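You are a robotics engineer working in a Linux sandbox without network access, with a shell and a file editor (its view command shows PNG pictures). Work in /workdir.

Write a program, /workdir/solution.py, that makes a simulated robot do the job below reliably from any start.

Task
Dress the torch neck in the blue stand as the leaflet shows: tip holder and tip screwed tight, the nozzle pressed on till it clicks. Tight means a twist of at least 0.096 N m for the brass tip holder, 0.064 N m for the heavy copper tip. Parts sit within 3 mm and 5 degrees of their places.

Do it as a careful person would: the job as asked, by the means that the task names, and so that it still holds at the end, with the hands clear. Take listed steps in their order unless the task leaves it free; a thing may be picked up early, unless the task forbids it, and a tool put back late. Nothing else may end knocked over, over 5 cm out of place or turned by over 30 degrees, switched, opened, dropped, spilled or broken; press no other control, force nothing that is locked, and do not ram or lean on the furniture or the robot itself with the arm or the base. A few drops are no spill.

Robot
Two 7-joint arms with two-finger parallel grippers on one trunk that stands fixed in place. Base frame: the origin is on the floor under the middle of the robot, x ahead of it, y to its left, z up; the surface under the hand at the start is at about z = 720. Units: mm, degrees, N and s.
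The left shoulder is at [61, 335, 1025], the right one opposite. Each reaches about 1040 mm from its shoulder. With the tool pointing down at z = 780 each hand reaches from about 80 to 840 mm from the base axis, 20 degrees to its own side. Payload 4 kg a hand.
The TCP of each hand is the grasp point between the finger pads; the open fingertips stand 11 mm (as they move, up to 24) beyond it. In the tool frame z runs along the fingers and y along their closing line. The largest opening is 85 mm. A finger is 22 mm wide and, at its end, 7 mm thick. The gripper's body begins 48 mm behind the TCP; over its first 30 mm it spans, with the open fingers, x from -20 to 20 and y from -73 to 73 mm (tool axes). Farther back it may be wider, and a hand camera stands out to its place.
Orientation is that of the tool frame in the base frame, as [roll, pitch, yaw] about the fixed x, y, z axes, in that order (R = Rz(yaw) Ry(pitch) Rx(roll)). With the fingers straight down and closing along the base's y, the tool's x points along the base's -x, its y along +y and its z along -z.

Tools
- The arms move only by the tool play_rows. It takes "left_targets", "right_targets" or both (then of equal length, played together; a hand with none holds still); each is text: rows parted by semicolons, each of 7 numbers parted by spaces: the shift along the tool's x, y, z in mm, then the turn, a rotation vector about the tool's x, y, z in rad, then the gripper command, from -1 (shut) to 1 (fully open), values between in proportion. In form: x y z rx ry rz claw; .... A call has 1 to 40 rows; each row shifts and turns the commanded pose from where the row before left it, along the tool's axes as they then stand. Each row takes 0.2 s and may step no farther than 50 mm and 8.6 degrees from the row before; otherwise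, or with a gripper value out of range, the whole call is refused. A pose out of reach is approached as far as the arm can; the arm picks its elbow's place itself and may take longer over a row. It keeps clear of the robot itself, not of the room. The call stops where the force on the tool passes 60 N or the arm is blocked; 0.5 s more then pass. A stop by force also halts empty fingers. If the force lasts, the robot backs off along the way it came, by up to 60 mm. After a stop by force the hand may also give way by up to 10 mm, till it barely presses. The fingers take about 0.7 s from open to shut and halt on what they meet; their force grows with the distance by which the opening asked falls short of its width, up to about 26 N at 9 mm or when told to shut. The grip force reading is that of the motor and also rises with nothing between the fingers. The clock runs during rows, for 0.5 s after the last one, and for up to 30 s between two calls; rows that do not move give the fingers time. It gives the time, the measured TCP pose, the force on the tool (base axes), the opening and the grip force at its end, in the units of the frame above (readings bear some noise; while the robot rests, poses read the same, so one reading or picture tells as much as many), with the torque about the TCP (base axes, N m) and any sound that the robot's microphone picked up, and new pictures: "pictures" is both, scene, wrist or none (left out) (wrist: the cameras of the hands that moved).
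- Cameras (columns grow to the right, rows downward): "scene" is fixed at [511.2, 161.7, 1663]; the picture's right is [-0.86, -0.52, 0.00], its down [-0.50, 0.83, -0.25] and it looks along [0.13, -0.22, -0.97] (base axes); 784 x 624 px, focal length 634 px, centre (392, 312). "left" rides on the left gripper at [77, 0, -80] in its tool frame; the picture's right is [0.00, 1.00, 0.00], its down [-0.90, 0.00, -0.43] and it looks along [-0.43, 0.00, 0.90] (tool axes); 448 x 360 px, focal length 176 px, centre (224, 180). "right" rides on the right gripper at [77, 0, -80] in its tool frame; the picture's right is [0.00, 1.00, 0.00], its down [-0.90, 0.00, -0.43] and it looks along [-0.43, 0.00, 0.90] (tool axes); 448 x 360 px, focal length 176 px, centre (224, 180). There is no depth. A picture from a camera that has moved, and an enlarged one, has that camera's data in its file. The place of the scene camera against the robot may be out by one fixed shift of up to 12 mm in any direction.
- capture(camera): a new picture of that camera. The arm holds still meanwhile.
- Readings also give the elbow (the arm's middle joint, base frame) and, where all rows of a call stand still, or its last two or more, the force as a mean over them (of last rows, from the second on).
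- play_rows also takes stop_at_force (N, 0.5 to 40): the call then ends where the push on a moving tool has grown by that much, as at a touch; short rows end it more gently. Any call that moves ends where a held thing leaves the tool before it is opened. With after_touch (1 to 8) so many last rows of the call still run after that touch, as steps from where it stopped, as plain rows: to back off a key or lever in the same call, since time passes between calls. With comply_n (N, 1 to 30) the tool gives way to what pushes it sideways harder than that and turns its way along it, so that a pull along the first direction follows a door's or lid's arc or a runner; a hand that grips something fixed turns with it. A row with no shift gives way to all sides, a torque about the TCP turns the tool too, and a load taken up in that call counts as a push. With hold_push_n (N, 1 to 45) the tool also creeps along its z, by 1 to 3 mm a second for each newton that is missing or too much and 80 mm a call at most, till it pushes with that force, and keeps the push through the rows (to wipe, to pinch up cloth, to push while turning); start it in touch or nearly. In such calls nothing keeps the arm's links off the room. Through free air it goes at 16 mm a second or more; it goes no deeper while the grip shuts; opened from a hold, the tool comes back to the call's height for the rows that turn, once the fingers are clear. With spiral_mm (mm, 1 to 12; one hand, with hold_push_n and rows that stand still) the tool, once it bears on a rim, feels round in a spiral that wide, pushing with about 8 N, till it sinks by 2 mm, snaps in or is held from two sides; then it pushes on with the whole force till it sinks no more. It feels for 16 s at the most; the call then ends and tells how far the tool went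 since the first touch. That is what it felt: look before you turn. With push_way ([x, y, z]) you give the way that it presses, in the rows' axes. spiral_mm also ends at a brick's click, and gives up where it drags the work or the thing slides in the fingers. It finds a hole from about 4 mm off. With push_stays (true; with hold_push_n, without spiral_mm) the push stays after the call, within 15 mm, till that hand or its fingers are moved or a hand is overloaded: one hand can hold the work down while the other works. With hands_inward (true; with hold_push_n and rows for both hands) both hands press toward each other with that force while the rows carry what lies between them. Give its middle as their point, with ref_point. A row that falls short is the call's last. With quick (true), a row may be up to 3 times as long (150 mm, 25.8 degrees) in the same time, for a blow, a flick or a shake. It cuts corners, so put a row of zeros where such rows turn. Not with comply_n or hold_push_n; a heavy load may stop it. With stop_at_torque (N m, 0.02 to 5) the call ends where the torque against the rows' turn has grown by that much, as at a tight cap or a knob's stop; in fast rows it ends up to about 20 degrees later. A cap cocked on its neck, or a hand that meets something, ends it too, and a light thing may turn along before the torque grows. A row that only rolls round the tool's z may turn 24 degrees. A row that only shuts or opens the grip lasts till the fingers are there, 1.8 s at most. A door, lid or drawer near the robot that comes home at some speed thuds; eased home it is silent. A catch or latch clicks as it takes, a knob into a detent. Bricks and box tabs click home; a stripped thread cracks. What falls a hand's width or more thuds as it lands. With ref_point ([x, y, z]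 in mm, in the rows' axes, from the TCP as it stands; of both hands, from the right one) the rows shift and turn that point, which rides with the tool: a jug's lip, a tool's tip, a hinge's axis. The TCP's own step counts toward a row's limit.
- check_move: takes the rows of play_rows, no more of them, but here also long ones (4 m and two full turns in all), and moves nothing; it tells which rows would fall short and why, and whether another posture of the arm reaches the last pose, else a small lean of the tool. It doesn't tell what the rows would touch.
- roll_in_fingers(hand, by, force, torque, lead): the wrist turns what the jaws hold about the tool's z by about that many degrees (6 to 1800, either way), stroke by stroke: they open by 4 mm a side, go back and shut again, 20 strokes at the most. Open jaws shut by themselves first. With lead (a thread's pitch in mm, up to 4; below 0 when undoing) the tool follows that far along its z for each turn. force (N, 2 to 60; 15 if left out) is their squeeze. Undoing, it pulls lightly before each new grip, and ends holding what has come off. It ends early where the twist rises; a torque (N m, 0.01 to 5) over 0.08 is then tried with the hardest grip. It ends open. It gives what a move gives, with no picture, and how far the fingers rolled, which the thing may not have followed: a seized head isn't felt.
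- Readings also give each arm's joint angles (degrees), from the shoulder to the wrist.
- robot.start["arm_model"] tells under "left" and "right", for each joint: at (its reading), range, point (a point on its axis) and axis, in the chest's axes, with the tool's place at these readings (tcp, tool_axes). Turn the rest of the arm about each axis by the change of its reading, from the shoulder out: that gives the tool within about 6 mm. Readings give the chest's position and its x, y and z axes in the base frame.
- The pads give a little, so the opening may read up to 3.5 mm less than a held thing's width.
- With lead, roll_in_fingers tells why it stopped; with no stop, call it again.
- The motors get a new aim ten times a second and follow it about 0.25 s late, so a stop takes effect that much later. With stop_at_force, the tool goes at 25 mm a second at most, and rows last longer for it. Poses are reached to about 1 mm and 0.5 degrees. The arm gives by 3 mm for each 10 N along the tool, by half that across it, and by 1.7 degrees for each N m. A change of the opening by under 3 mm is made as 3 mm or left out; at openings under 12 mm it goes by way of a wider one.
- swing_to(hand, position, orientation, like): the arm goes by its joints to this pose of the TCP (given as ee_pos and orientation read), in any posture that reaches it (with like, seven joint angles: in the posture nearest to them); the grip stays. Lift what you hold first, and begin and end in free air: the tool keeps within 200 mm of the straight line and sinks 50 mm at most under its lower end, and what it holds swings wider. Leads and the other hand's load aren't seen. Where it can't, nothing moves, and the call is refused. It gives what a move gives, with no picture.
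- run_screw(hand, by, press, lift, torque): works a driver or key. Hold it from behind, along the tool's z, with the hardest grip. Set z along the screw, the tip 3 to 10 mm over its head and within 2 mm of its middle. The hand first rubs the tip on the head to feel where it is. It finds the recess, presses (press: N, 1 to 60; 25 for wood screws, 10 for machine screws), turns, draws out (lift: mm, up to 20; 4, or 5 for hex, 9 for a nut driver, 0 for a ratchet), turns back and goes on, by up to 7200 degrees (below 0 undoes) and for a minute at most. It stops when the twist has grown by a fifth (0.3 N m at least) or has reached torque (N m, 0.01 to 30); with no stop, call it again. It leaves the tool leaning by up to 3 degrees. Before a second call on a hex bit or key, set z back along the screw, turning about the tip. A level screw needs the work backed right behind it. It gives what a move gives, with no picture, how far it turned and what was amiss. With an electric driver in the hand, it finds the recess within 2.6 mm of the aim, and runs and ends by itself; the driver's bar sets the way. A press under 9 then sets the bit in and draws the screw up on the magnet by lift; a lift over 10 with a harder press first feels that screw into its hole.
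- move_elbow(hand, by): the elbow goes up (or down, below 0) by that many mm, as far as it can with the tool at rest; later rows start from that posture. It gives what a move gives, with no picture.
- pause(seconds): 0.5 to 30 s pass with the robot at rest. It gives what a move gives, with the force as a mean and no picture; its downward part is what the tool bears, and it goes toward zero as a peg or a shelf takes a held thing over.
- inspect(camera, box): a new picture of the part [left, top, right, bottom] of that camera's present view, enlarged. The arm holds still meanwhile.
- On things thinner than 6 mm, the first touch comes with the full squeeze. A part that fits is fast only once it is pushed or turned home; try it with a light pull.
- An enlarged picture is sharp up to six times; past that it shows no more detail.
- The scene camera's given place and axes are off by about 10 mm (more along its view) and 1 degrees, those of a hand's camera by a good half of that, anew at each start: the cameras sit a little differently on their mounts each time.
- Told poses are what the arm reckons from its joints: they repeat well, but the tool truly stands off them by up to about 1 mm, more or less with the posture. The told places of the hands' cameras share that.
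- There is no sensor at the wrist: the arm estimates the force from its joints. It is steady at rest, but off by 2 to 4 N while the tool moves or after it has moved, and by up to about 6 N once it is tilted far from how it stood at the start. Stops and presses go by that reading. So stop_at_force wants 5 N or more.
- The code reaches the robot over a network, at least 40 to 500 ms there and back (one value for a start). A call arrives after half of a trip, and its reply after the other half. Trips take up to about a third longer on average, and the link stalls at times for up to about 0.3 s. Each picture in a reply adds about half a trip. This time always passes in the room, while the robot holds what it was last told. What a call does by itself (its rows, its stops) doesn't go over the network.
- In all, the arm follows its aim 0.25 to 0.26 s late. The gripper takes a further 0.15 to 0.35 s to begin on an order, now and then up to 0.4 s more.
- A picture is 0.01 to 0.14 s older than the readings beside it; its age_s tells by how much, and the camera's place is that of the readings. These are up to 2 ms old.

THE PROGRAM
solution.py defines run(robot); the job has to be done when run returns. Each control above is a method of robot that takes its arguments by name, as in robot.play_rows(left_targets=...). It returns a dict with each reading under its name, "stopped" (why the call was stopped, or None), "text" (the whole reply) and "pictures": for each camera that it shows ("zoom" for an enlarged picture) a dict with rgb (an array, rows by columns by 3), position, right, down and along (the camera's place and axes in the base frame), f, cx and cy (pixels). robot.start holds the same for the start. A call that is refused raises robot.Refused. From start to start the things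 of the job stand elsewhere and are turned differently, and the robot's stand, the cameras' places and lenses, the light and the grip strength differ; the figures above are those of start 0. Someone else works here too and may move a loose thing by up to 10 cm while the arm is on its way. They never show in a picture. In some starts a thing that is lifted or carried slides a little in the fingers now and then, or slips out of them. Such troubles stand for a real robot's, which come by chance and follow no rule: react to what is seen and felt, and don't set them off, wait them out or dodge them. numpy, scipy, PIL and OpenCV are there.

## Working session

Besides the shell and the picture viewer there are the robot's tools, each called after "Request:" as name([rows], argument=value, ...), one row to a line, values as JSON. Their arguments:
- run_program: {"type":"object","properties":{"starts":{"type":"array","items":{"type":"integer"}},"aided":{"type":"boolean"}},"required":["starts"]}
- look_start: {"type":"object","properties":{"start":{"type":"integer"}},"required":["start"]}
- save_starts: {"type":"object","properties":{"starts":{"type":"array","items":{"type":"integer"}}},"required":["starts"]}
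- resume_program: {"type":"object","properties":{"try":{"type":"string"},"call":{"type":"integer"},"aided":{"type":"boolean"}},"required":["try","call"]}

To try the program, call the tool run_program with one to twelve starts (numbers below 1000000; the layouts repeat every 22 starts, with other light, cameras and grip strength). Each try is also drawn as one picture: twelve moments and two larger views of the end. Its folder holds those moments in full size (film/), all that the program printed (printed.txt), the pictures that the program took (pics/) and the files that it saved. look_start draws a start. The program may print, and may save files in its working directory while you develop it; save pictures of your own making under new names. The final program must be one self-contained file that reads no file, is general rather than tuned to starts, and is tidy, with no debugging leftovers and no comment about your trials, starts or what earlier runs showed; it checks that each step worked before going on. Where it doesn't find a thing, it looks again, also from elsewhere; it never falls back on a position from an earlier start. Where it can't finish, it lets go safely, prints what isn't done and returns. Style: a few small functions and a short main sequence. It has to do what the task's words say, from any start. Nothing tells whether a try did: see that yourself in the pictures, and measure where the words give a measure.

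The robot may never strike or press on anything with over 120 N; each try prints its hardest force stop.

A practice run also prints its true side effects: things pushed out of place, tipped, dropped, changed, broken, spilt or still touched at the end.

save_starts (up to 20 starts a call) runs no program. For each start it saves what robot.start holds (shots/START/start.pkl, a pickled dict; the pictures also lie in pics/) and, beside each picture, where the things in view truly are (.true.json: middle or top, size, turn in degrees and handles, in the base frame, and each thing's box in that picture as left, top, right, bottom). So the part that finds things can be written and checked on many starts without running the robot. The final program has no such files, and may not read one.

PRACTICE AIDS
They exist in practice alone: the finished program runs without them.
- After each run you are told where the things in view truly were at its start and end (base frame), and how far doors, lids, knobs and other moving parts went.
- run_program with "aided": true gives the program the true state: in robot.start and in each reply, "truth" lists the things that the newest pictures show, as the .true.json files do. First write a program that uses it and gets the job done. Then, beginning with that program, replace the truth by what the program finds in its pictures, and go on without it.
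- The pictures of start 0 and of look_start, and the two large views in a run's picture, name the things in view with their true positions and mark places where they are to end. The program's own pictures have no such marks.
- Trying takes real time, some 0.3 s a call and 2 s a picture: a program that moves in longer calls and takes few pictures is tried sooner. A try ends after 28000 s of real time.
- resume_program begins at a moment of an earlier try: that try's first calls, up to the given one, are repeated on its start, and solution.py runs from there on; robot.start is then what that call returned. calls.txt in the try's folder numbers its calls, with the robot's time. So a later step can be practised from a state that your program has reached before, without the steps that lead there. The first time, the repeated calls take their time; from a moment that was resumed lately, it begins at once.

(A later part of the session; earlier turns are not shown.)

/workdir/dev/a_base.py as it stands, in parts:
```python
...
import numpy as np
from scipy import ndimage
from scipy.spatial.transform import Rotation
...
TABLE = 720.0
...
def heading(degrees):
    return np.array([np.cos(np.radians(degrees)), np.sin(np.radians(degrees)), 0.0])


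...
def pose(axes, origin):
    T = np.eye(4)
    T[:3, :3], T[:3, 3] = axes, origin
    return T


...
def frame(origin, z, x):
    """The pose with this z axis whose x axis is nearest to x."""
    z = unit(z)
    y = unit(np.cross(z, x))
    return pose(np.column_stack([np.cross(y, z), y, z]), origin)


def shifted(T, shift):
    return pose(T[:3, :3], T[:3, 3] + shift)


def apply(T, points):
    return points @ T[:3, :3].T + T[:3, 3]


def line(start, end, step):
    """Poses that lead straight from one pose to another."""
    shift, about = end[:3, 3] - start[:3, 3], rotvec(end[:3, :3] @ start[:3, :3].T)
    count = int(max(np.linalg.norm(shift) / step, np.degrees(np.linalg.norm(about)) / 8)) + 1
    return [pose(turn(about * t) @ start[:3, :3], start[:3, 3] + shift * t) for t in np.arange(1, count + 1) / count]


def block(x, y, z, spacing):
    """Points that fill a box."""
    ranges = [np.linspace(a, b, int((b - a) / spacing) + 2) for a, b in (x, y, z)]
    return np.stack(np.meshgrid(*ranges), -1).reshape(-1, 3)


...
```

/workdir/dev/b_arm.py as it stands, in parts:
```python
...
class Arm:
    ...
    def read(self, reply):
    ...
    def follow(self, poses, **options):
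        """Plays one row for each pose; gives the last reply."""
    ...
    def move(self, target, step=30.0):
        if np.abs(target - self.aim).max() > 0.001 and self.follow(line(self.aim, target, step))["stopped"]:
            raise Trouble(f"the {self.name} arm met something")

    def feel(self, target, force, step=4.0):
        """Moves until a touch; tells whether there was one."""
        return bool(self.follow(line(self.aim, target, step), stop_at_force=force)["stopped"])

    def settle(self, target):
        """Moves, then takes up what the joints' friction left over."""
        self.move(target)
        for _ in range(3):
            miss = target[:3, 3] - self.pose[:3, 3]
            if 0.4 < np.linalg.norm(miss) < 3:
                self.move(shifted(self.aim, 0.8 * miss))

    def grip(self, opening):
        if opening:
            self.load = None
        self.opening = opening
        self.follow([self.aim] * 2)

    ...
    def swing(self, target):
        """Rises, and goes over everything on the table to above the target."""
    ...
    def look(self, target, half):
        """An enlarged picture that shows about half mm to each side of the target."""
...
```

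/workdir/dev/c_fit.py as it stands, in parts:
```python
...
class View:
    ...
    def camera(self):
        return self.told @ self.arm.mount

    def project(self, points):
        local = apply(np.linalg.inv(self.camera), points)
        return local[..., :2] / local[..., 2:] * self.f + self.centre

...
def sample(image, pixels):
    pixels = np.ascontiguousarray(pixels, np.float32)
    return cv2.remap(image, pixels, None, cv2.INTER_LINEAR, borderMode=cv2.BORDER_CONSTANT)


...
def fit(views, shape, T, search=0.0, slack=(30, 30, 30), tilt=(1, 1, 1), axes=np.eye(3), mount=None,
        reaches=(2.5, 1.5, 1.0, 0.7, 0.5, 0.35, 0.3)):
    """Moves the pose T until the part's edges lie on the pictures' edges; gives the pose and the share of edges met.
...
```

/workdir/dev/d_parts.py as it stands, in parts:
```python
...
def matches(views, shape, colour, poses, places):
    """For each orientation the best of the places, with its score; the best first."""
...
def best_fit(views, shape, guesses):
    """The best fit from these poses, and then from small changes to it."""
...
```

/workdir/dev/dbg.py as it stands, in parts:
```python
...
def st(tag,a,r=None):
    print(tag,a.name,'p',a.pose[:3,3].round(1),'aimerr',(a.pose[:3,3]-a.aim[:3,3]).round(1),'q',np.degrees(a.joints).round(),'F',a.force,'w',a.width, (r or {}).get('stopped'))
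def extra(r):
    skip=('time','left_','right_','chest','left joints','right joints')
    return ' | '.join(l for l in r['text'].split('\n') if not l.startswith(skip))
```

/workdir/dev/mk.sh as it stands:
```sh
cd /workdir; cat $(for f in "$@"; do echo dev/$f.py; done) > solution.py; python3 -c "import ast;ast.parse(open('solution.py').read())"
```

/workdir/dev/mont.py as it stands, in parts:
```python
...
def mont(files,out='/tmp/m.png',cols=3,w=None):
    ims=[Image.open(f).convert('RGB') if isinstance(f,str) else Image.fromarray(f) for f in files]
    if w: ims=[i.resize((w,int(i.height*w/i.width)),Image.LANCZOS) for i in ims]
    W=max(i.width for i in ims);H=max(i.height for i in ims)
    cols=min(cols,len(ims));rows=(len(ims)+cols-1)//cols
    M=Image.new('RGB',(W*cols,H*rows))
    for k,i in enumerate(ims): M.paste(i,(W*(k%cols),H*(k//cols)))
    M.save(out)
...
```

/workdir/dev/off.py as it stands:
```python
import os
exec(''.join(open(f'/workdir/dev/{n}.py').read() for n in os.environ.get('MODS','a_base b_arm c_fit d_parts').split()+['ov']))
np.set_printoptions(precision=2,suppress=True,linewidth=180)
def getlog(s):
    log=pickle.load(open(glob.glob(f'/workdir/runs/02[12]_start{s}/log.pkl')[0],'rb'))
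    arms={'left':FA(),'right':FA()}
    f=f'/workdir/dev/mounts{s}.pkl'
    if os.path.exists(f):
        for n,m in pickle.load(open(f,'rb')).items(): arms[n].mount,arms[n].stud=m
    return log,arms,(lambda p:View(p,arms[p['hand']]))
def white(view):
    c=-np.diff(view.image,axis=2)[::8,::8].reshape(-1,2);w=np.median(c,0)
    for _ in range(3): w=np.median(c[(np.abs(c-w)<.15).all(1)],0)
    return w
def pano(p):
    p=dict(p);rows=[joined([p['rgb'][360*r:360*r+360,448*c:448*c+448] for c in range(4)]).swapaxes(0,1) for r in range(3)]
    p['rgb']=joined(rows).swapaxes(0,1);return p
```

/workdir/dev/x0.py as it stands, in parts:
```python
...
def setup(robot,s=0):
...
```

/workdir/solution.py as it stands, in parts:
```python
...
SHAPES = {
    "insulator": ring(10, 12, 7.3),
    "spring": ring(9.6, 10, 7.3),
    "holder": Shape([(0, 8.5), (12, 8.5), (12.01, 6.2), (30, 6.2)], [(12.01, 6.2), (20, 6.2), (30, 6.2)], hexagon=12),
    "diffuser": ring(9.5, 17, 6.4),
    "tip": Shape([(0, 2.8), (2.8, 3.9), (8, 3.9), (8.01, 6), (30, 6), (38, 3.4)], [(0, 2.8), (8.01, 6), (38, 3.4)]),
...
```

View /workdir/start0/pics/000_scene.png

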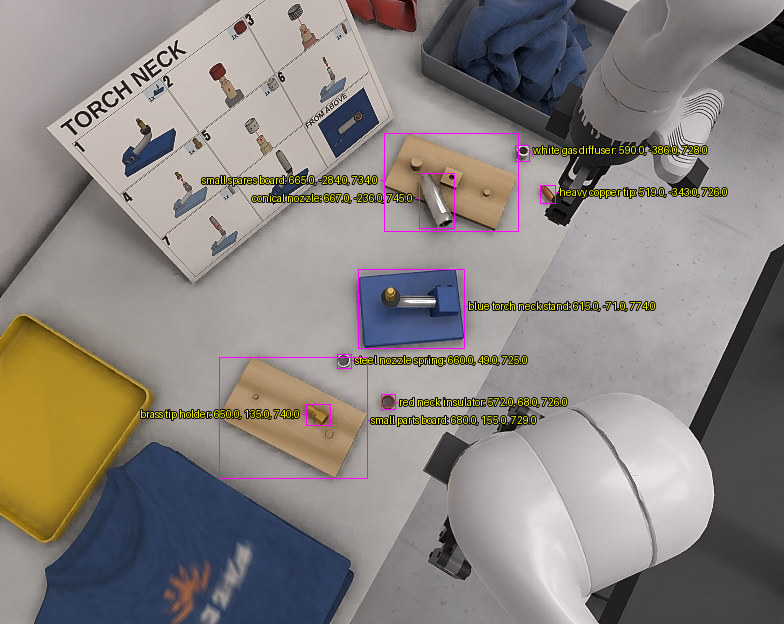

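```bash
cd /workdir; cat > /tmp/p.py <<'E'
exec(open('/workdir/dev/off.py').read())
ims=[]
for s in range(12):
    log,arms,V=getlog(s)
    row=[]
    for n in SHAPES:
        out,t,c=log['close'][n]
        im=np.clip(out[0][1]['rgb'],0,255).astype(np.uint8)
        row.append(im)
    ims+=row
mont(ims[:36],'/tmp/m1.png',6,300);mont(ims[36:],'/tmp/m2.png',6,300)
for s in range(12):
    log,arms,V=getlog(s)
    print(s,[(n.split()[-1],t['centre'],t.get('tilt')) for n,t in log['truth'].items() if n.split()[-1] in list(SHAPES)+['stand']])
E
python3 /tmp/p.py
```

```text
0 [('stand', [615.0, -71.0, 774.0], 0), ('insulator', [572.0, 68.0, 726.0], 0), ('spring', [660.0, 49.0, 725.0], 0), ('diffuser', [590.0, -386.0, 728.0], 0), ('holder', [650.0, 135.0, 740.0], 96), ('tip', [519.0, -343.0, 726.0], 90), ('nozzle', [667.0, -236.0, 745.0], 90)]
1 [('stand', [653.0, -103.0, 774.0], 0), ('insulator', [684.0, 152.0, 738.0], 0), ('spring', [708.0, 87.0, 725.0], 0), ('diffuser', [583.0, -247.0, 728.0], 0), ('holder', [824.0, 168.0, 728.0], 96), ('tip', [760.0, -337.0, 738.0], 90), ('nozzle', [726.0, -375.0, 739.0], 103)]
2 [('stand', [720.0, 80.0, 774.0], 0), ('insulator', [724.0, 287.0, 738.0], 0), ('spring', [599.0, 316.0, 737.0], 0), ('diffuser', [827.0, -74.0, 728.0], 0), ('holder', [580.0, 261.0, 740.0], 96), ('tip', [581.0, -110.0, 726.0], 90), ('nozzle', [611.0, -37.0, 733.0], 90)]
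3 [('stand', [603.0, 42.0, 774.0], 0), ('insulator', [521.0, 324.0, 726.0], 0), ('spring', [736.0, 202.0, 725.0], 0), ('diffuser', [588.0, -72.0, 728.0], 0), ('holder', [627.0, 283.0, 740.0], 96), ('tip', [788.0, -227.0, 726.0], 90), ('nozzle', [648.0, -167.0, 745.0], 90)]
4 [('stand', [657.0, 13.0, 774.0], 0), ('insulator', [739.0, 318.0, 726.0], 0), ('spring', [767.0, 142.0, 725.0], 0), ('diffuser', [585.0, -264.0, 729.0], 90), ('holder', [783.0, 222.0, 728.0], 96), ('tip', [581.0, -166.0, 738.0], 90), ('nozzle', [700.0, -289.0, 733.0], 90)]
5 [('stand', [719.0, 120.0, 774.0], 0), ('insulator', [864.0, 449.0, 726.0], 180), ('spring', [608.0, 247.0, 725.0], 0), ('diffuser', [814.0, -198.0, 728.0], 0), ('holder', [567.0, 362.0, 728.0], 96), ('tip', [657.0, -25.0, 726.0], 90), ('nozzle', [698.0, -182.0, 745.0], 90)]
6 [('stand', [664.0, 77.0, 774.0], 0), ('insulator', [713.0, 254.0, 726.0], 180), ('spring', [626.0, 241.0, 725.0], 0), ('diffuser', [682.0, -38.0, 740.0], 0), ('holder', [512.0, 299.0, 728.0], 96), ('tip', [796.0, -68.0, 726.0], 90), ('nozzle', [689.0, -174.0, 734.0], 90)]
7 [('stand', [696.0, -72.0, 774.0], 0), ('insulator', [678.0, 104.0, 726.0], 0), ('spring', [640.0, 262.0, 725.0], 180), ('diffuser', [732.0, -190.0, 728.0], 0), ('holder', [725.0, 159.0, 728.0], 96), ('tip', [719.0, -339.0, 738.0], 90), ('nozzle', [519.0, -231.0, 733.0], 90)]
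8 [('stand', [734.0, 58.0, 774.0], 0), ('insulator', [568.0, 216.0, 738.0], 0), ('spring', [517.0, 212.0, 731.0], 53), ('diffuser', [631.0, -282.0, 728.0], 0), ('holder', [582.0, 288.0, 740.0], 96), ('tip', [727.0, -133.0, 726.0], 90), ('nozzle', [640.0, -132.0, 739.0], 82)]
9 [('stand', [639.0, -32.0, 774.0], 0), ('insulator', [547.0, 232.0, 726.0], 0), ('spring', [634.0, 150.0, 725.0], 0), ('diffuser', [800.0, -122.0, 728.0], 0), ('holder', [711.0, 290.0, 734.0], 63), ('tip', [606.0, -230.0, 738.0], 90), ('nozzle', [699.0, -266.0, 745.0], 89)]
10 [('stand', [675.0, -134.0, 774.0], 0), ('insulator', [702.0, 88.0, 738.0], 0), ('spring', [735.0, 61.0, 731.0], 53), ('diffuser', [787.0, -293.0, 728.0], 0), ('holder', [563.0, 227.0, 728.0], 96), ('tip', [784.0, -233.0, 726.0], 90), ('nozzle', [538.0, -397.0, 733.0], 90)]
11 [('stand', [727.0, -126.0, 774.0], 0), ('insulator', [620.0, 195.0, 726.0], 0), ('spring', [645.0, 157.0, 725.0], 0), ('diffuser', [767.0, -293.0, 740.0], 0), ('holder', [771.0, 106.0, 728.0], 96), ('tip', [535.0, -230.0, 726.0], 90), ('nozzle', [716.0, -415.0, 733.0], 90)]
```

View /tmp/m1.png

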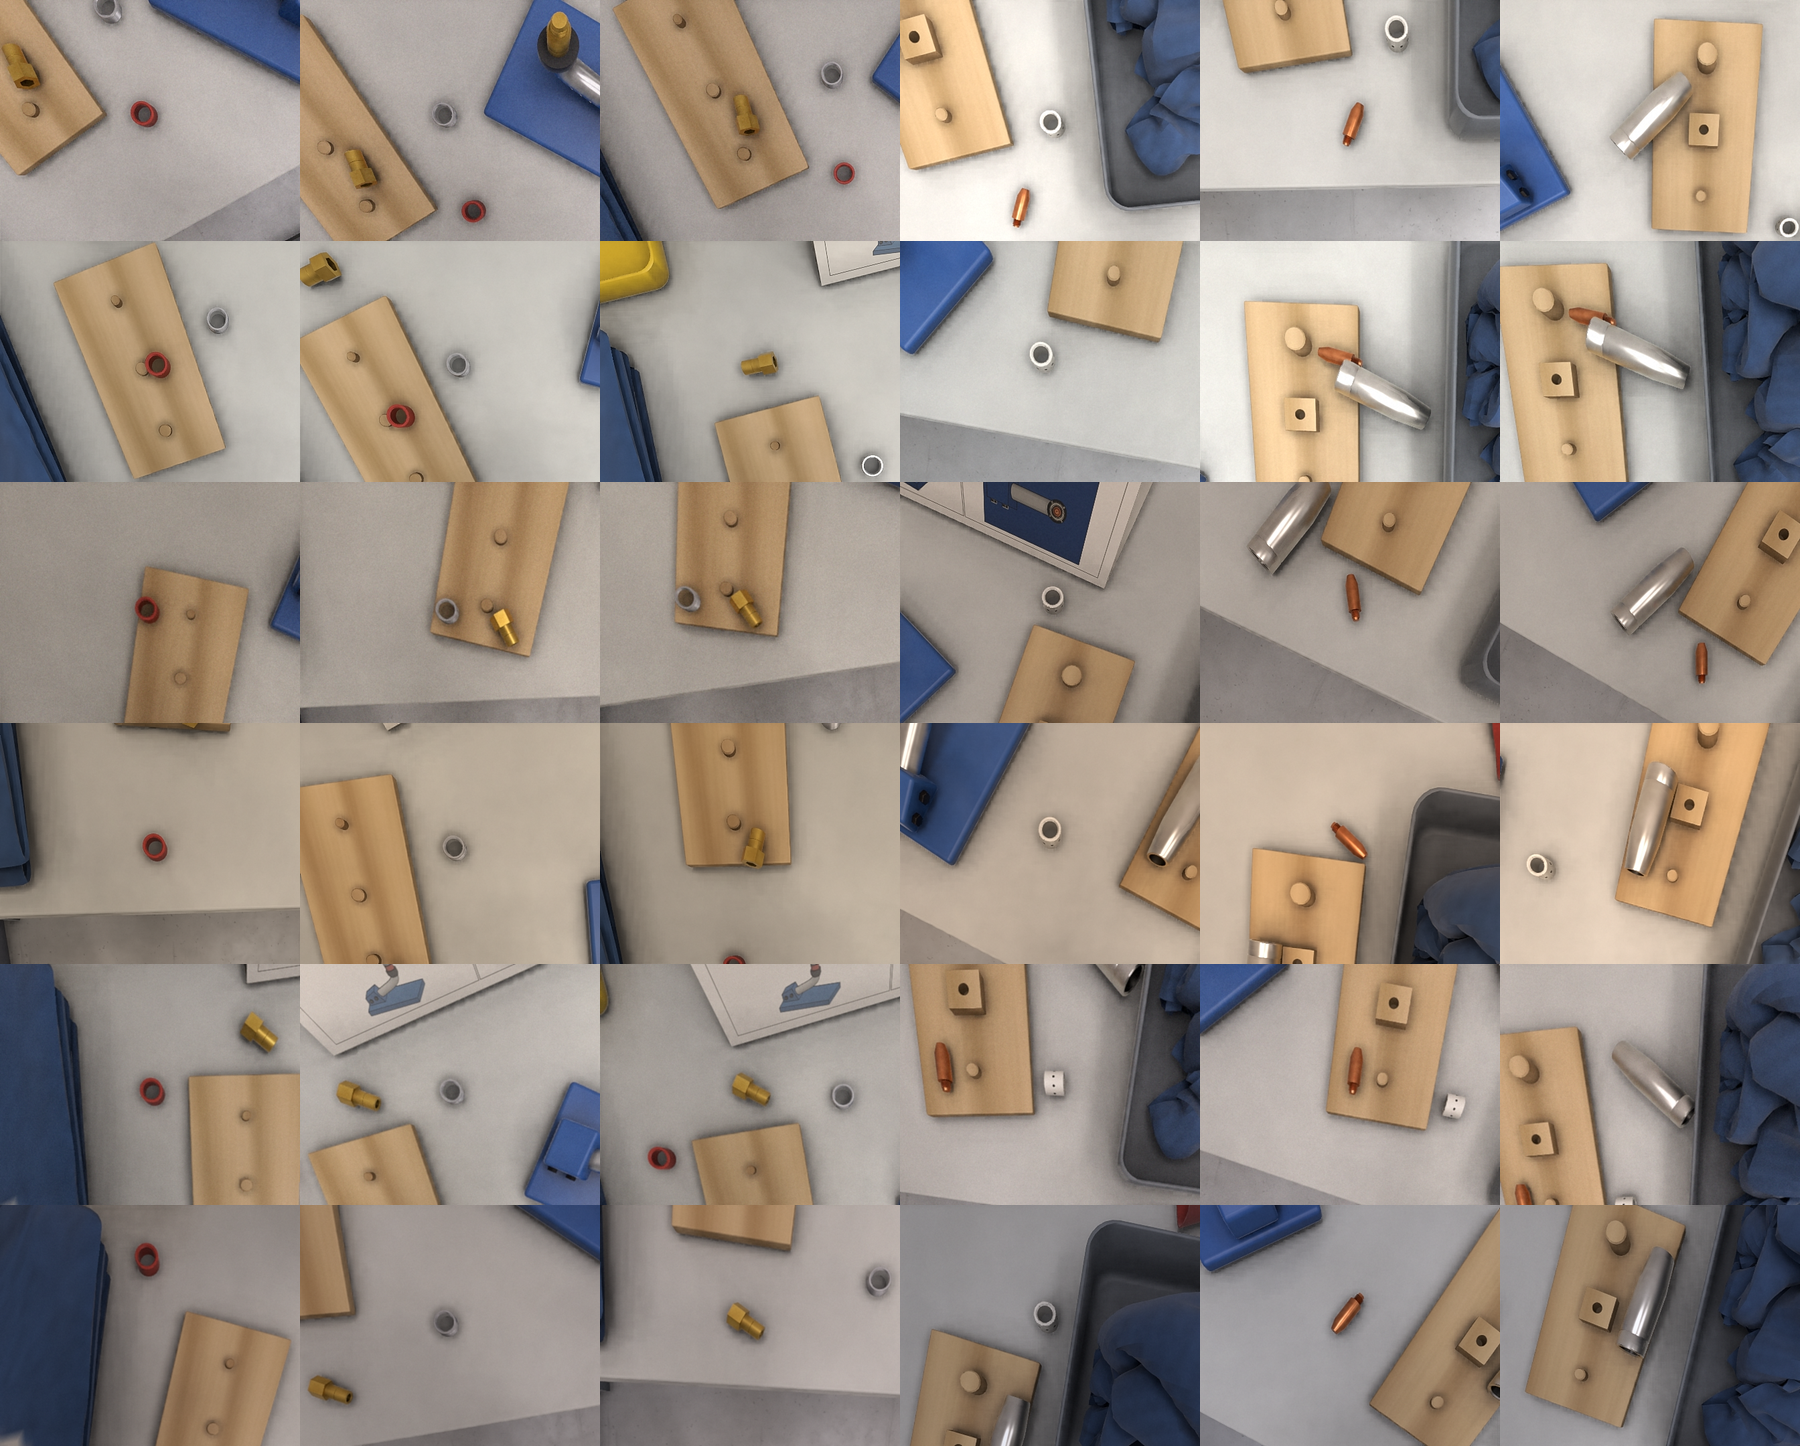

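View /tmp/m2.png

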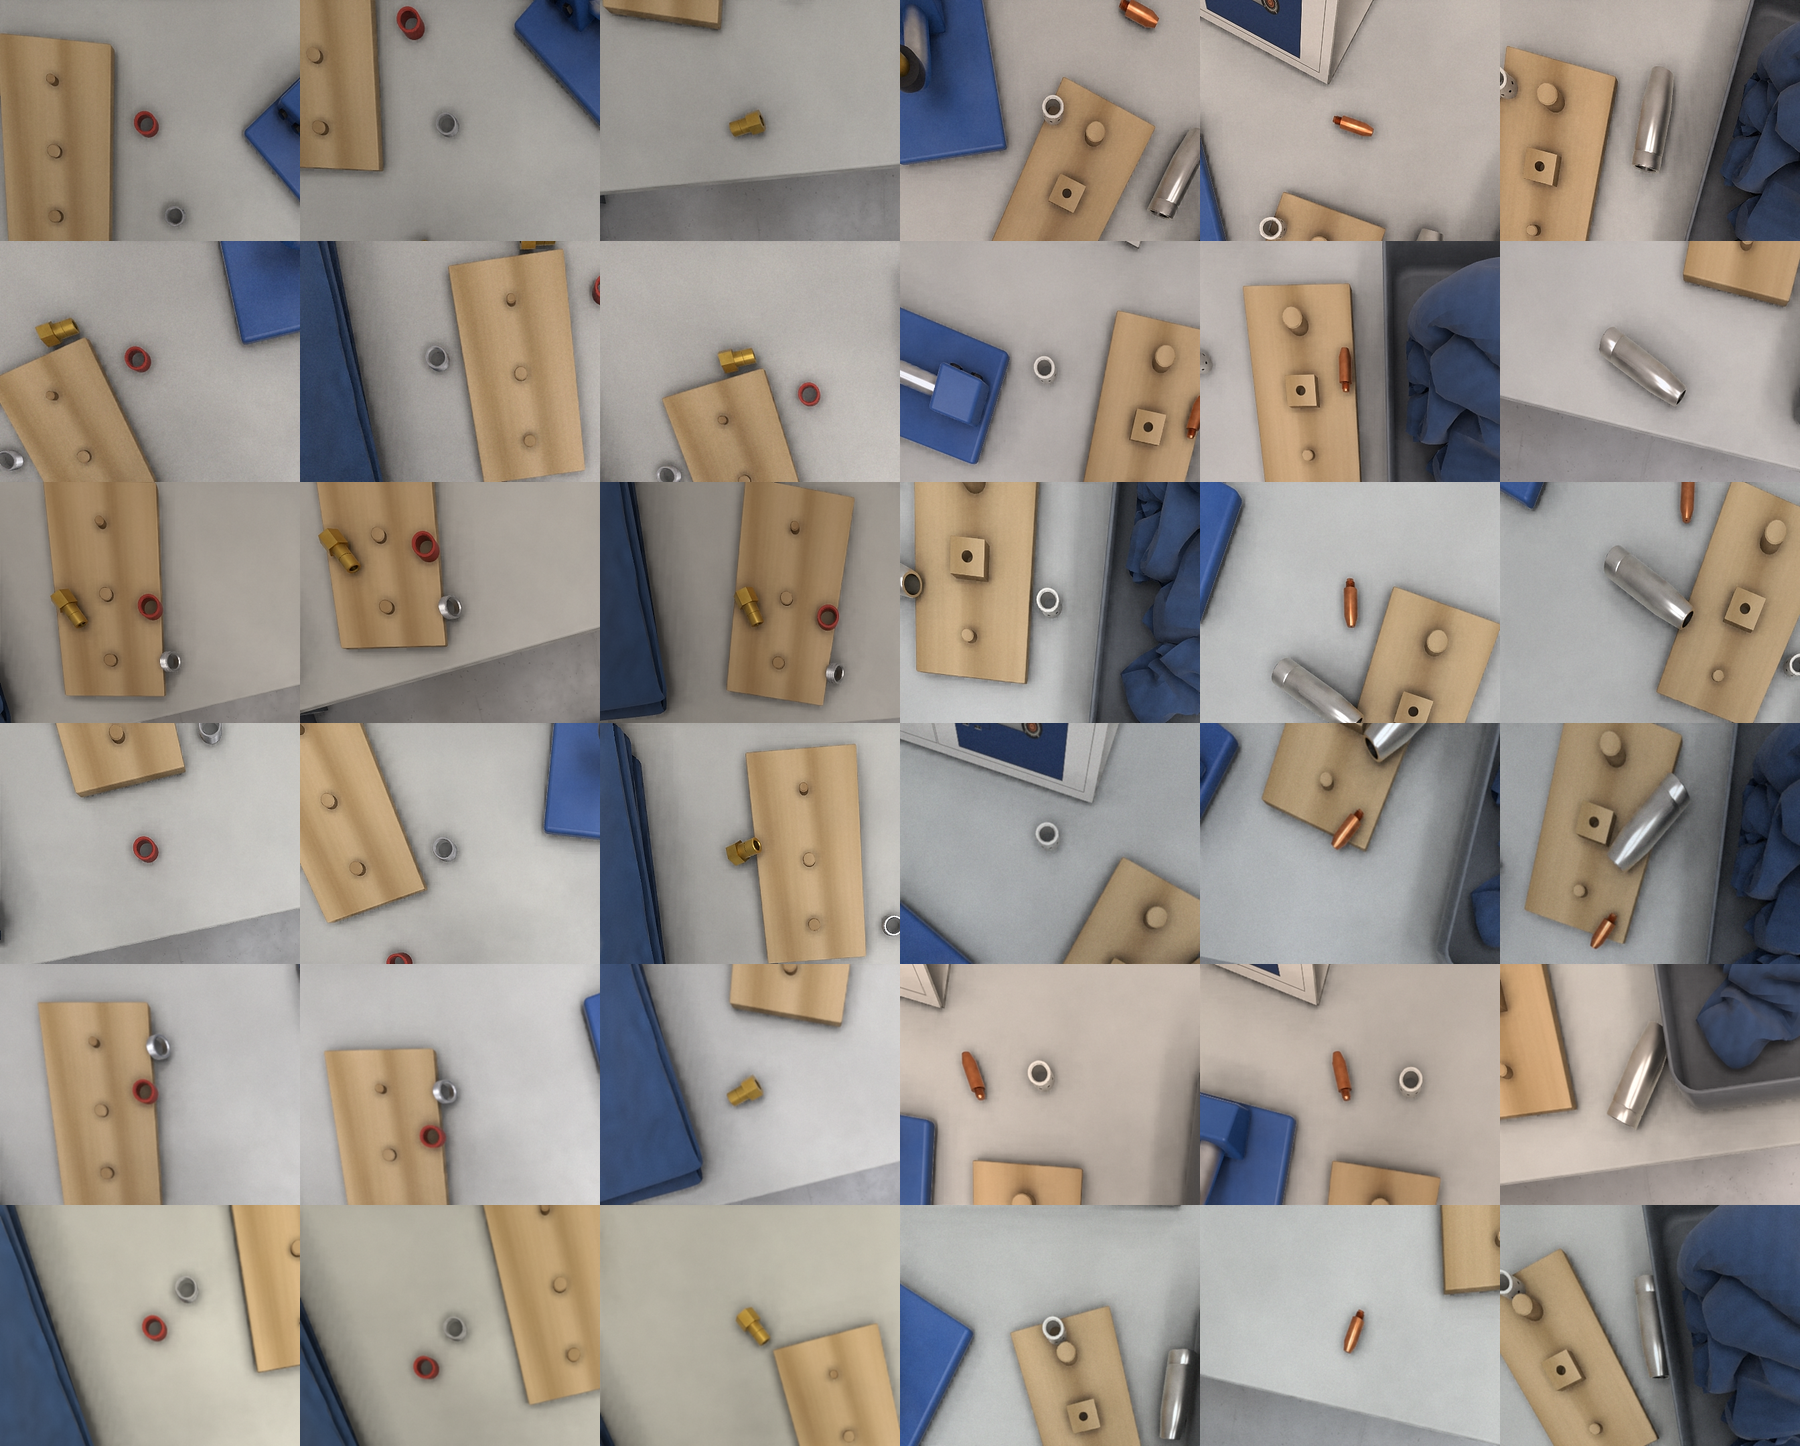

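```bash
cd /workdir; cat > dev/t4.py <<'E'
def run(robot):
    robot,L,R=setup(robot)
    L.white=R.white=np.zeros(2)
    def see(n='nozzle',h=45,half=50):
        L.look(S['left']+Z*h,half)
        return [(t['centre'],t['tilt']) for t in robot.truth if t['name'].endswith(n)]
    R.grip(50);R.move(shifted(R.aim,Z*70))
    c=np.array([667,-236,745.])
    views=[]
    R.swing(frame(c+[-30,0,150],-Z,X))
    for d in ([-30,0,80],[-30,-50,80],[10,0,100]):
        R.move(frame(c+d,-Z,X));views.append(R.look(c,55))
    sh=SHAPES['nozzle']
    f=matches(views,sh,ANY,POSES['nozzle'],block((-6,6),(-6,6),(-3,3),2)+c)
    T,q=best_fit(views,sh,[t for _,t in f[:6]])
    print(T.round(2),q)
    d=T[:3,2]
    G=frame(apply(T,Z*42),-Z+d*d[2],d);G=G@pose(np.eye(3),-Z*13)
    R.swing(shifted(G,Z*150));R.grip(42);R.move(G@pose(np.eye(3),-Z*40));R.settle(G);R.grip(0);st('grip',R);R.move(shifted(G,Z*200));st('up',R)
    held=np.linalg.inv(G)@T
    v=R.look(apply(R.pose@held,Z*42),60)
    T,q=fit([v],SHAPES['nozzle'],R.pose@held,search=2,slack=(2,2,2),tilt=(.1,.1,.1));held=np.linalg.inv(R.pose)@T;print(held.round(2)[:3,2:].T,q)
    Q=frame(S['right']+heading(40)*1.0,Z,-heading(40));P=Q@np.linalg.inv(held)
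    R.swing(shifted(P,Z*130));R.settle(shifted(P,Z*88));st('over',R)
    R.look(S['right']+Z*90,70);print(see(h=90))
    print(R.feel(shifted(P,Z*26),6,3),round(R.pose[2,3]-P[2,3],1),R.force,extra(robot.last),see())
    for k in range(40):
        r=R.follow([shifted(R.aim,-Z*1.5)]);print(round(R.aim[2,3]-P[2,3],1),round(R.pose[2,3]-P[2,3],1),R.force,extra(r),r.get('sound'),end=';')
        if k==0: f0=R.force
        if R.force[2]-f0[2]>24:break
    print(r.keys())
    print(see())
    r=R.grip(42);R.move(shifted(R.aim,-R.aim[:3,2]*60));print(see())
    print(robot.n)
E
sh dev/mk.sh a_base b_arm c_fit d_parts dbg x0 t4
```

```text
(no output)
```

Request:
resume_program(try="runs/019_start0", call=323, aided=true)

```text
start 0: the program crashed; ended at 684 s after 23 calls; force stops 0; side effects: none; picture: runs/023_start0/film.png
truly, at the start (base frame, mm): blue torch neck stand middle [615.0, -71.0, 774.0], turned 36.0 degrees; red neck insulator middle [572.0, 68.0, 726.0], turned -129.0 degrees; steel nozzle spring middle [660.0, 49.0, 725.0], turned -152.0 degrees; white gas diffuser middle [590.0, -386.0, 728.0], turned 157.0 degrees; brass tip holder middle [650.0, 135.0, 740.0], turned -5.0 degrees; heavy copper tip middle [519.0, -343.0, 726.0], turned -24.0 degrees; conical nozzle middle [667.0, -236.0, 745.0], turned -145.0 degrees; small spares board middle [665.0, -284.0, 734.0], turned -83.0 degrees; small parts board middle [680.0, 155.0, 729.0], turned -86.0 degrees
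truly, at the end (base frame, mm): blue torch neck stand middle [615.0, -71.0, 774.0], turned 36.0 degrees; red neck insulator middle [640.0, -53.0, 804.0], turned -130.0 degrees; steel nozzle spring middle [640.0, -53.0, 815.0], turned -154.0 degrees; white gas diffuser middle [630.0, -162.0, 730.0], turned -144.0 degrees; brass tip holder middle [639.0, -53.0, 835.0], turned 153.0 degrees; heavy copper tip middle [639.0, -53.0, 861.0], turned -135.0 degrees; conical nozzle middle [748.0, -176.0, 735.0], turned -160.0 degrees; small spares board middle [665.0, -284.0, 734.0], turned -83.0 degrees; small parts board middle [680.0, 155.0, 729.0], turned -86.0 degrees; torch neck leaflet middle [953.0, -165.0, 853.0], turned -107.0 degrees; blue work t-shirt middle [682.0, -542.0, 768.0], its own corners (two of the hem, then the upper outer ends) [[674.0, -448.0, 728.0], [701.0, -553.0, 726.0], [553.0, -462.0, 736.0], [742.0, -473.0, 725.0]], the middle of its top edge [650.0, -653.0, 729.0], 12% lying open; grey laundry tray middle [660.0, -550.0, 750.0], turned 180.0 degrees; folded blue t-shirt middle [677.0, 417.0, 749.0], turned -89.0 degrees; folded blue t-shirt middle [682.0, 422.0, 729.0], turned -91.0 degrees
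[[ 6.1000e-01  0.0000e+00  7.9000e-01  6.3444e+02]
 [ 7.9000e-01 -1.0000e-02 -6.1000e-01 -2.1180e+02]
 [ 0.0000e+00  1.0000e+00 -1.0000e-02  7.4417e+02]
 [ 0.0000e+00  0.0000e+00  0.0000e+00  1.0000e+00]] 0.6954551493750384
grip right p [ 668.4 -237.7  756.3] aimerr [ 0.2 -0.5  0.1] q [  6.  59.  -4.  66.   4.  56. -49.] F [ 2.8 -2.   1.7] w 26.9 None
Traceback (most recent call last):
  File "solution.py", line 631, in run
    R.swing(shifted(G,Z*150));R.grip(42);R.move(G@pose(np.eye(3),-Z*40));R.settle(G);R.grip(0);st('grip',R);R.move(shifted(G,Z*200));st('up',R)
                                                                                                            ~~~~~~^^^^^^^^^^^^^^^^^^
  File "solution.py", line 204, in move
    raise Trouble(f"the {self.name} arm met something")
<run_path>.Trouble: the right arm met something
```

```bash
cd /workdir; tail -12 runs/023_start0/calls.txt | cut -c1-260
```

```text
335 666.9 s pause
336 667.1 s inspect
337 670.5 s play_rows
338 673.2 s swing_to
339 674.6 s play_rows
340 676.0 s play_rows
341 677.1 s play_rows
342 678.0 s play_rows
343 678.9 s play_rows
344 679.7 s play_rows
345 681.7 s play_rows
346 683.5 s play_rows
```

View /workdir/runs/023_start0/film.png

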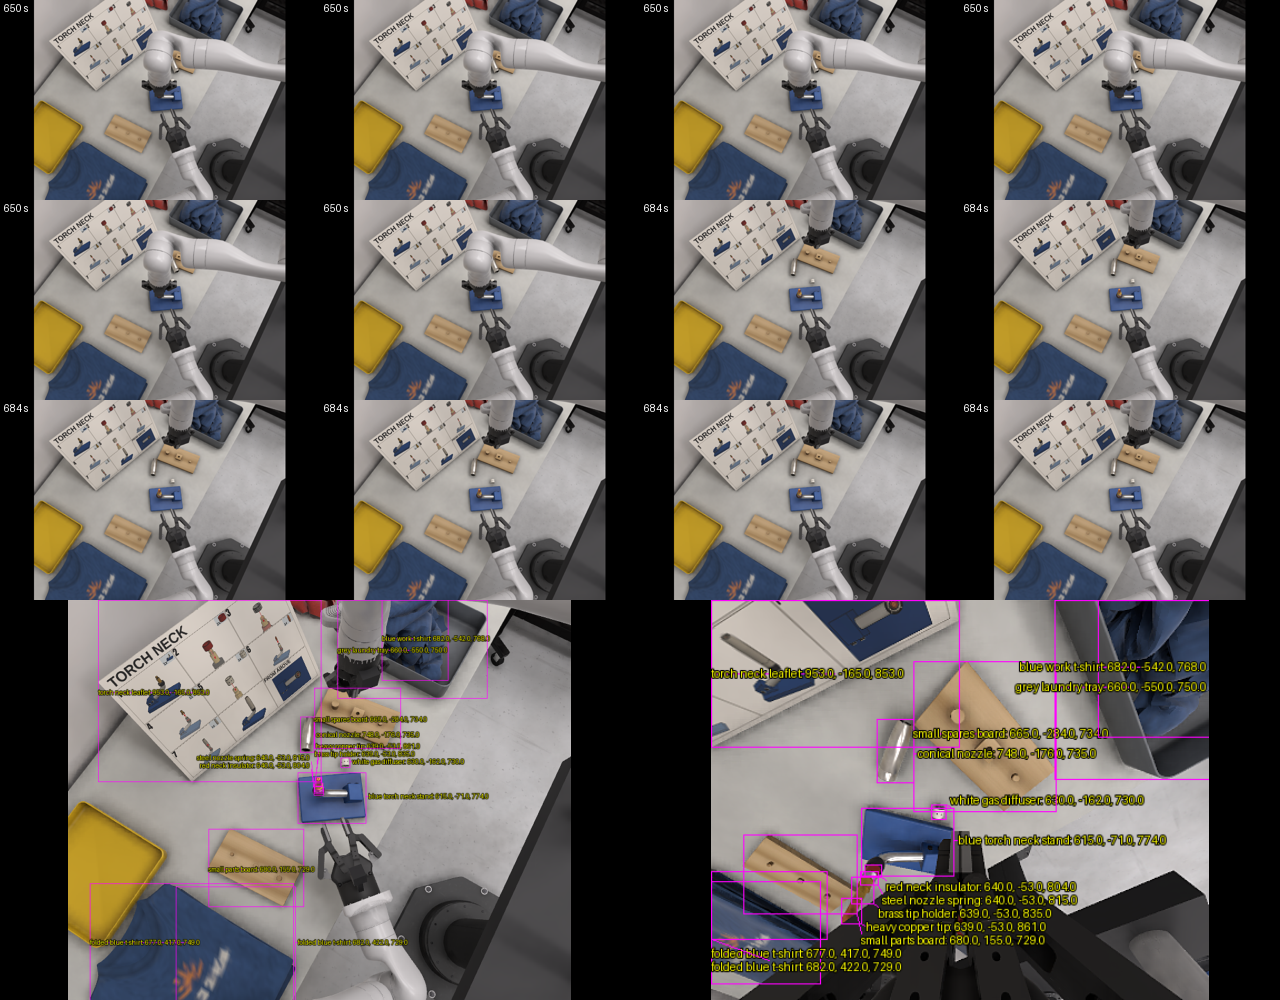

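```bash
cd /workdir; python3 - <<'E'
s=open('dev/t4.py').read()
s=s.replace("c=np.array([667,-236,745.])","robot.pause(seconds=4);robot.capture(camera='scene');c=np.array([t['centre'] for t in robot.truth if t['name'].endswith('nozzle')][0]);print(c)")
s=s.replace("R.move(shifted(G,Z*200))","print(extra(R.follow(line(R.aim,shifted(G,Z*200),30))))")
open('dev/t4.py','w').write(s)
E
sh dev/mk.sh a_base b_arm c_fit d_parts dbg x0 t4
```

```text
(no output)
```

Request:
resume_program(try="runs/023_start0", call=346, aided=true)

```text
start 0: the program crashed; ended at 692 s after 5 calls; force stops 0; side effects: none; picture: runs/024_start0/film.png
truly, at the start (base frame, mm): blue torch neck stand middle [615.0, -71.0, 774.0], turned 36.0 degrees; red neck insulator middle [572.0, 68.0, 726.0], turned -129.0 degrees; steel nozzle spring middle [660.0, 49.0, 725.0], turned -152.0 degrees; white gas diffuser middle [590.0, -386.0, 728.0], turned 157.0 degrees; brass tip holder middle [650.0, 135.0, 740.0], turned -5.0 degrees; heavy copper tip middle [519.0, -343.0, 726.0], turned -24.0 degrees; conical nozzle middle [667.0, -236.0, 745.0], turned -145.0 degrees; small spares board middle [665.0, -284.0, 734.0], turned -83.0 degrees; small parts board middle [680.0, 155.0, 729.0], turned -86.0 degrees
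truly, at the end (base frame, mm): blue torch neck stand middle [615.0, -71.0, 774.0], turned 36.0 degrees; red neck insulator middle [640.0, -53.0, 804.0], turned -130.0 degrees; steel nozzle spring middle [640.0, -53.0, 815.0], turned -154.0 degrees; white gas diffuser middle [630.0, -162.0, 730.0], turned -144.0 degrees; brass tip holder middle [639.0, -53.0, 835.0], turned 153.0 degrees; heavy copper tip middle [639.0, -53.0, 861.0], turned -135.0 degrees; conical nozzle middle [924.0, 177.0, 734.0], turned -119.0 degrees; small spares board middle [665.0, -284.0, 734.0], turned -83.0 degrees; small parts board middle [680.0, 155.0, 729.0], turned -86.0 degrees; torch neck leaflet middle [953.0, -165.0, 853.0], turned -107.0 degrees; blue work t-shirt middle [682.0, -542.0, 768.0], its own corners (two of the hem, then the upper outer ends) [[674.0, -448.0, 728.0], [701.0, -553.0, 726.0], [553.0, -462.0, 736.0], [742.0, -473.0, 725.0]], the middle of its top edge [650.0, -653.0, 729.0], 12% lying open; grey laundry tray middle [660.0, -550.0, 750.0], turned 180.0 degrees; folded blue t-shirt middle [677.0, 417.0, 749.0], turned -89.0 degrees; folded blue t-shirt middle [682.0, 422.0, 729.0], turned -91.0 degrees
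[924. 177. 734.]
Traceback (most recent call last):
  File "solution.py", line 622, in run
    R.swing(frame(c+[-30,0,150],-Z,X))
    ~~~~~~~^^^^^^^^^^^^^^^^^^^^^^^^^^^
  File "solution.py", line 249, in swing
    raise Trouble(f"the {self.name} arm can't reach {target[:3, 3].round()}")
<run_path>.Trouble: the right arm can't reach [894. 177. 884.]
```

```bash
cd /workdir; sed -i 's/^from scipy import ndimage$/from scipy.spatial import cKDTree/' dev/a_base.py; cat > dev/e_obst.py <<'E'


def edge_points(view, others):
    """The points in space at which this view's edges also show in the other views."""
    size = np.linalg.norm(np.dstack(view.slopes), axis=2)
    grey = [np.int16(np.take_along_axis(s, np.hypot(*view.slopes).argmax(2)[..., None], 2)[..., 0] / view.grain * 100)
            for s in view.slopes]
    rows, columns = np.nonzero(cv2.Canny(*grey, 150, 250, L2gradient=True))
    pixels, eye = np.column_stack([columns, rows])[:20000], view.camera[:3, 3]
    heights, rays = np.arange(TABLE - 3, 870, 1.5), view.rays(pixels)[:, None]
    points = eye + rays * ((heights - eye[2]) / rays[..., 2])[..., None]
    own = np.dstack([sample(s, pixels[:, None]) for s in view.slopes])
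    likeness = []
    for other in others:
        seen = np.dstack([sample(s, other.project(points)) for s in other.slopes])
        likeness.append(np.maximum(2 * (own * seen).sum(2) / (own ** 2 + seen ** 2).sum(2), 0))
    score = np.average(np.sort(likeness, axis=0), axis=0, weights=[1, 2, 2]) - 0.001 * (heights - TABLE)
    return points[np.arange(len(points)), score.argmax(1)][score.max(1) > 0.75]


def relief(views):
    """Points on the edges of all that stands on the table in these views."""
    points = np.vstack([edge_points(view, [other for other in views if other is not view]) for view in views])
    squeezed = points * [1, 1, 0.6]
    return points[(cKDTree(squeezed).query_ball_point(squeezed, 2.5, return_length=True) >= 12) & (points[:, 2] > TABLE + 4)]
E
cat > /tmp/p.py <<'E'
import os;os.environ['MODS']='a_base b_arm c_fit d_parts e_obst'
exec(open('/workdir/dev/off.py').read())
ims=[]
for s,n in [(1,'tip'),(1,'insulator'),(2,'diffuser'),(3,'nozzle'),(4,'nozzle'),(5,'insulator'),(7,'diffuser'),(8,'spring'),(9,'holder'),(10,'nozzle'),(11,'nozzle'),(11,'diffuser')]:
    log,arms,V=getlog(s)
    out,t,c=log['close'][n]
    vs=[V(o[1]) for o in out];t0=time.time()
    P=relief(vs);print(s,n,len(P),round(time.time()-t0,1),[round(v.grain,4) for v in vs])
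    g=np.stack(np.meshgrid(c[1]-np.arange(-110,110,.5),c[0]-np.arange(-110,110,.5)),-1)[...,::-1]
    im=np.clip(sample(vs[0].rgb,vs[0].project(np.dstack([g,np.full(g.shape[:2],725.)]))),0,255).astype(np.uint8)//2+60
    for p in P[np.argsort(P[:,2])]:
        col=cv2.applyColorMap(np.uint8([[np.clip((p[2]-720)*3,0,255)]]),cv2.COLORMAP_JET)[0,0,::-1]
        cv2.circle(im,(int((c[1]-p[1]+110)*2),int((c[0]-p[0]+110)*2)),1,col.tolist(),-1)
    ims.append(im)
mont(ims,'/tmp/m.png',4)
E
python3 /tmp/p.py
```

```text
1 tip 11597 1.7 [0.0129, 0.0141, 0.0125, 0.0121]
1 insulator 11807 1.3 [0.0093, 0.009, 0.0081, 0.0085]
2 diffuser 15626 1.7 [0.0104, 0.011, 0.0112, 0.0108]
3 nozzle 12461 1.5 [0.0087, 0.0085, 0.0085, 0.009]
4 nozzle 10351 1.7 [0.0171, 0.0178, 0.0183, 0.0178]
5 insulator 4783 0.8 [0.0103, 0.0112, 0.0105, 0.0096]
7 diffuser 13958 1.3 [0.0093, 0.0095, 0.0095, 0.0094]
8 spring 9005 1.3 [0.0079, 0.0093, 0.0081, 0.0076]
9 holder 9555 1.1 [0.0113, 0.0116, 0.0105, 0.0105]
10 nozzle 11083 1.6 [0.0115, 0.0139, 0.0121, 0.0114]
11 nozzle 9770 1.6 [0.0184, 0.019, 0.0202, 0.0202]
11 diffuser 11460 1.2 [0.0109, 0.012, 0.0113, 0.011]
```

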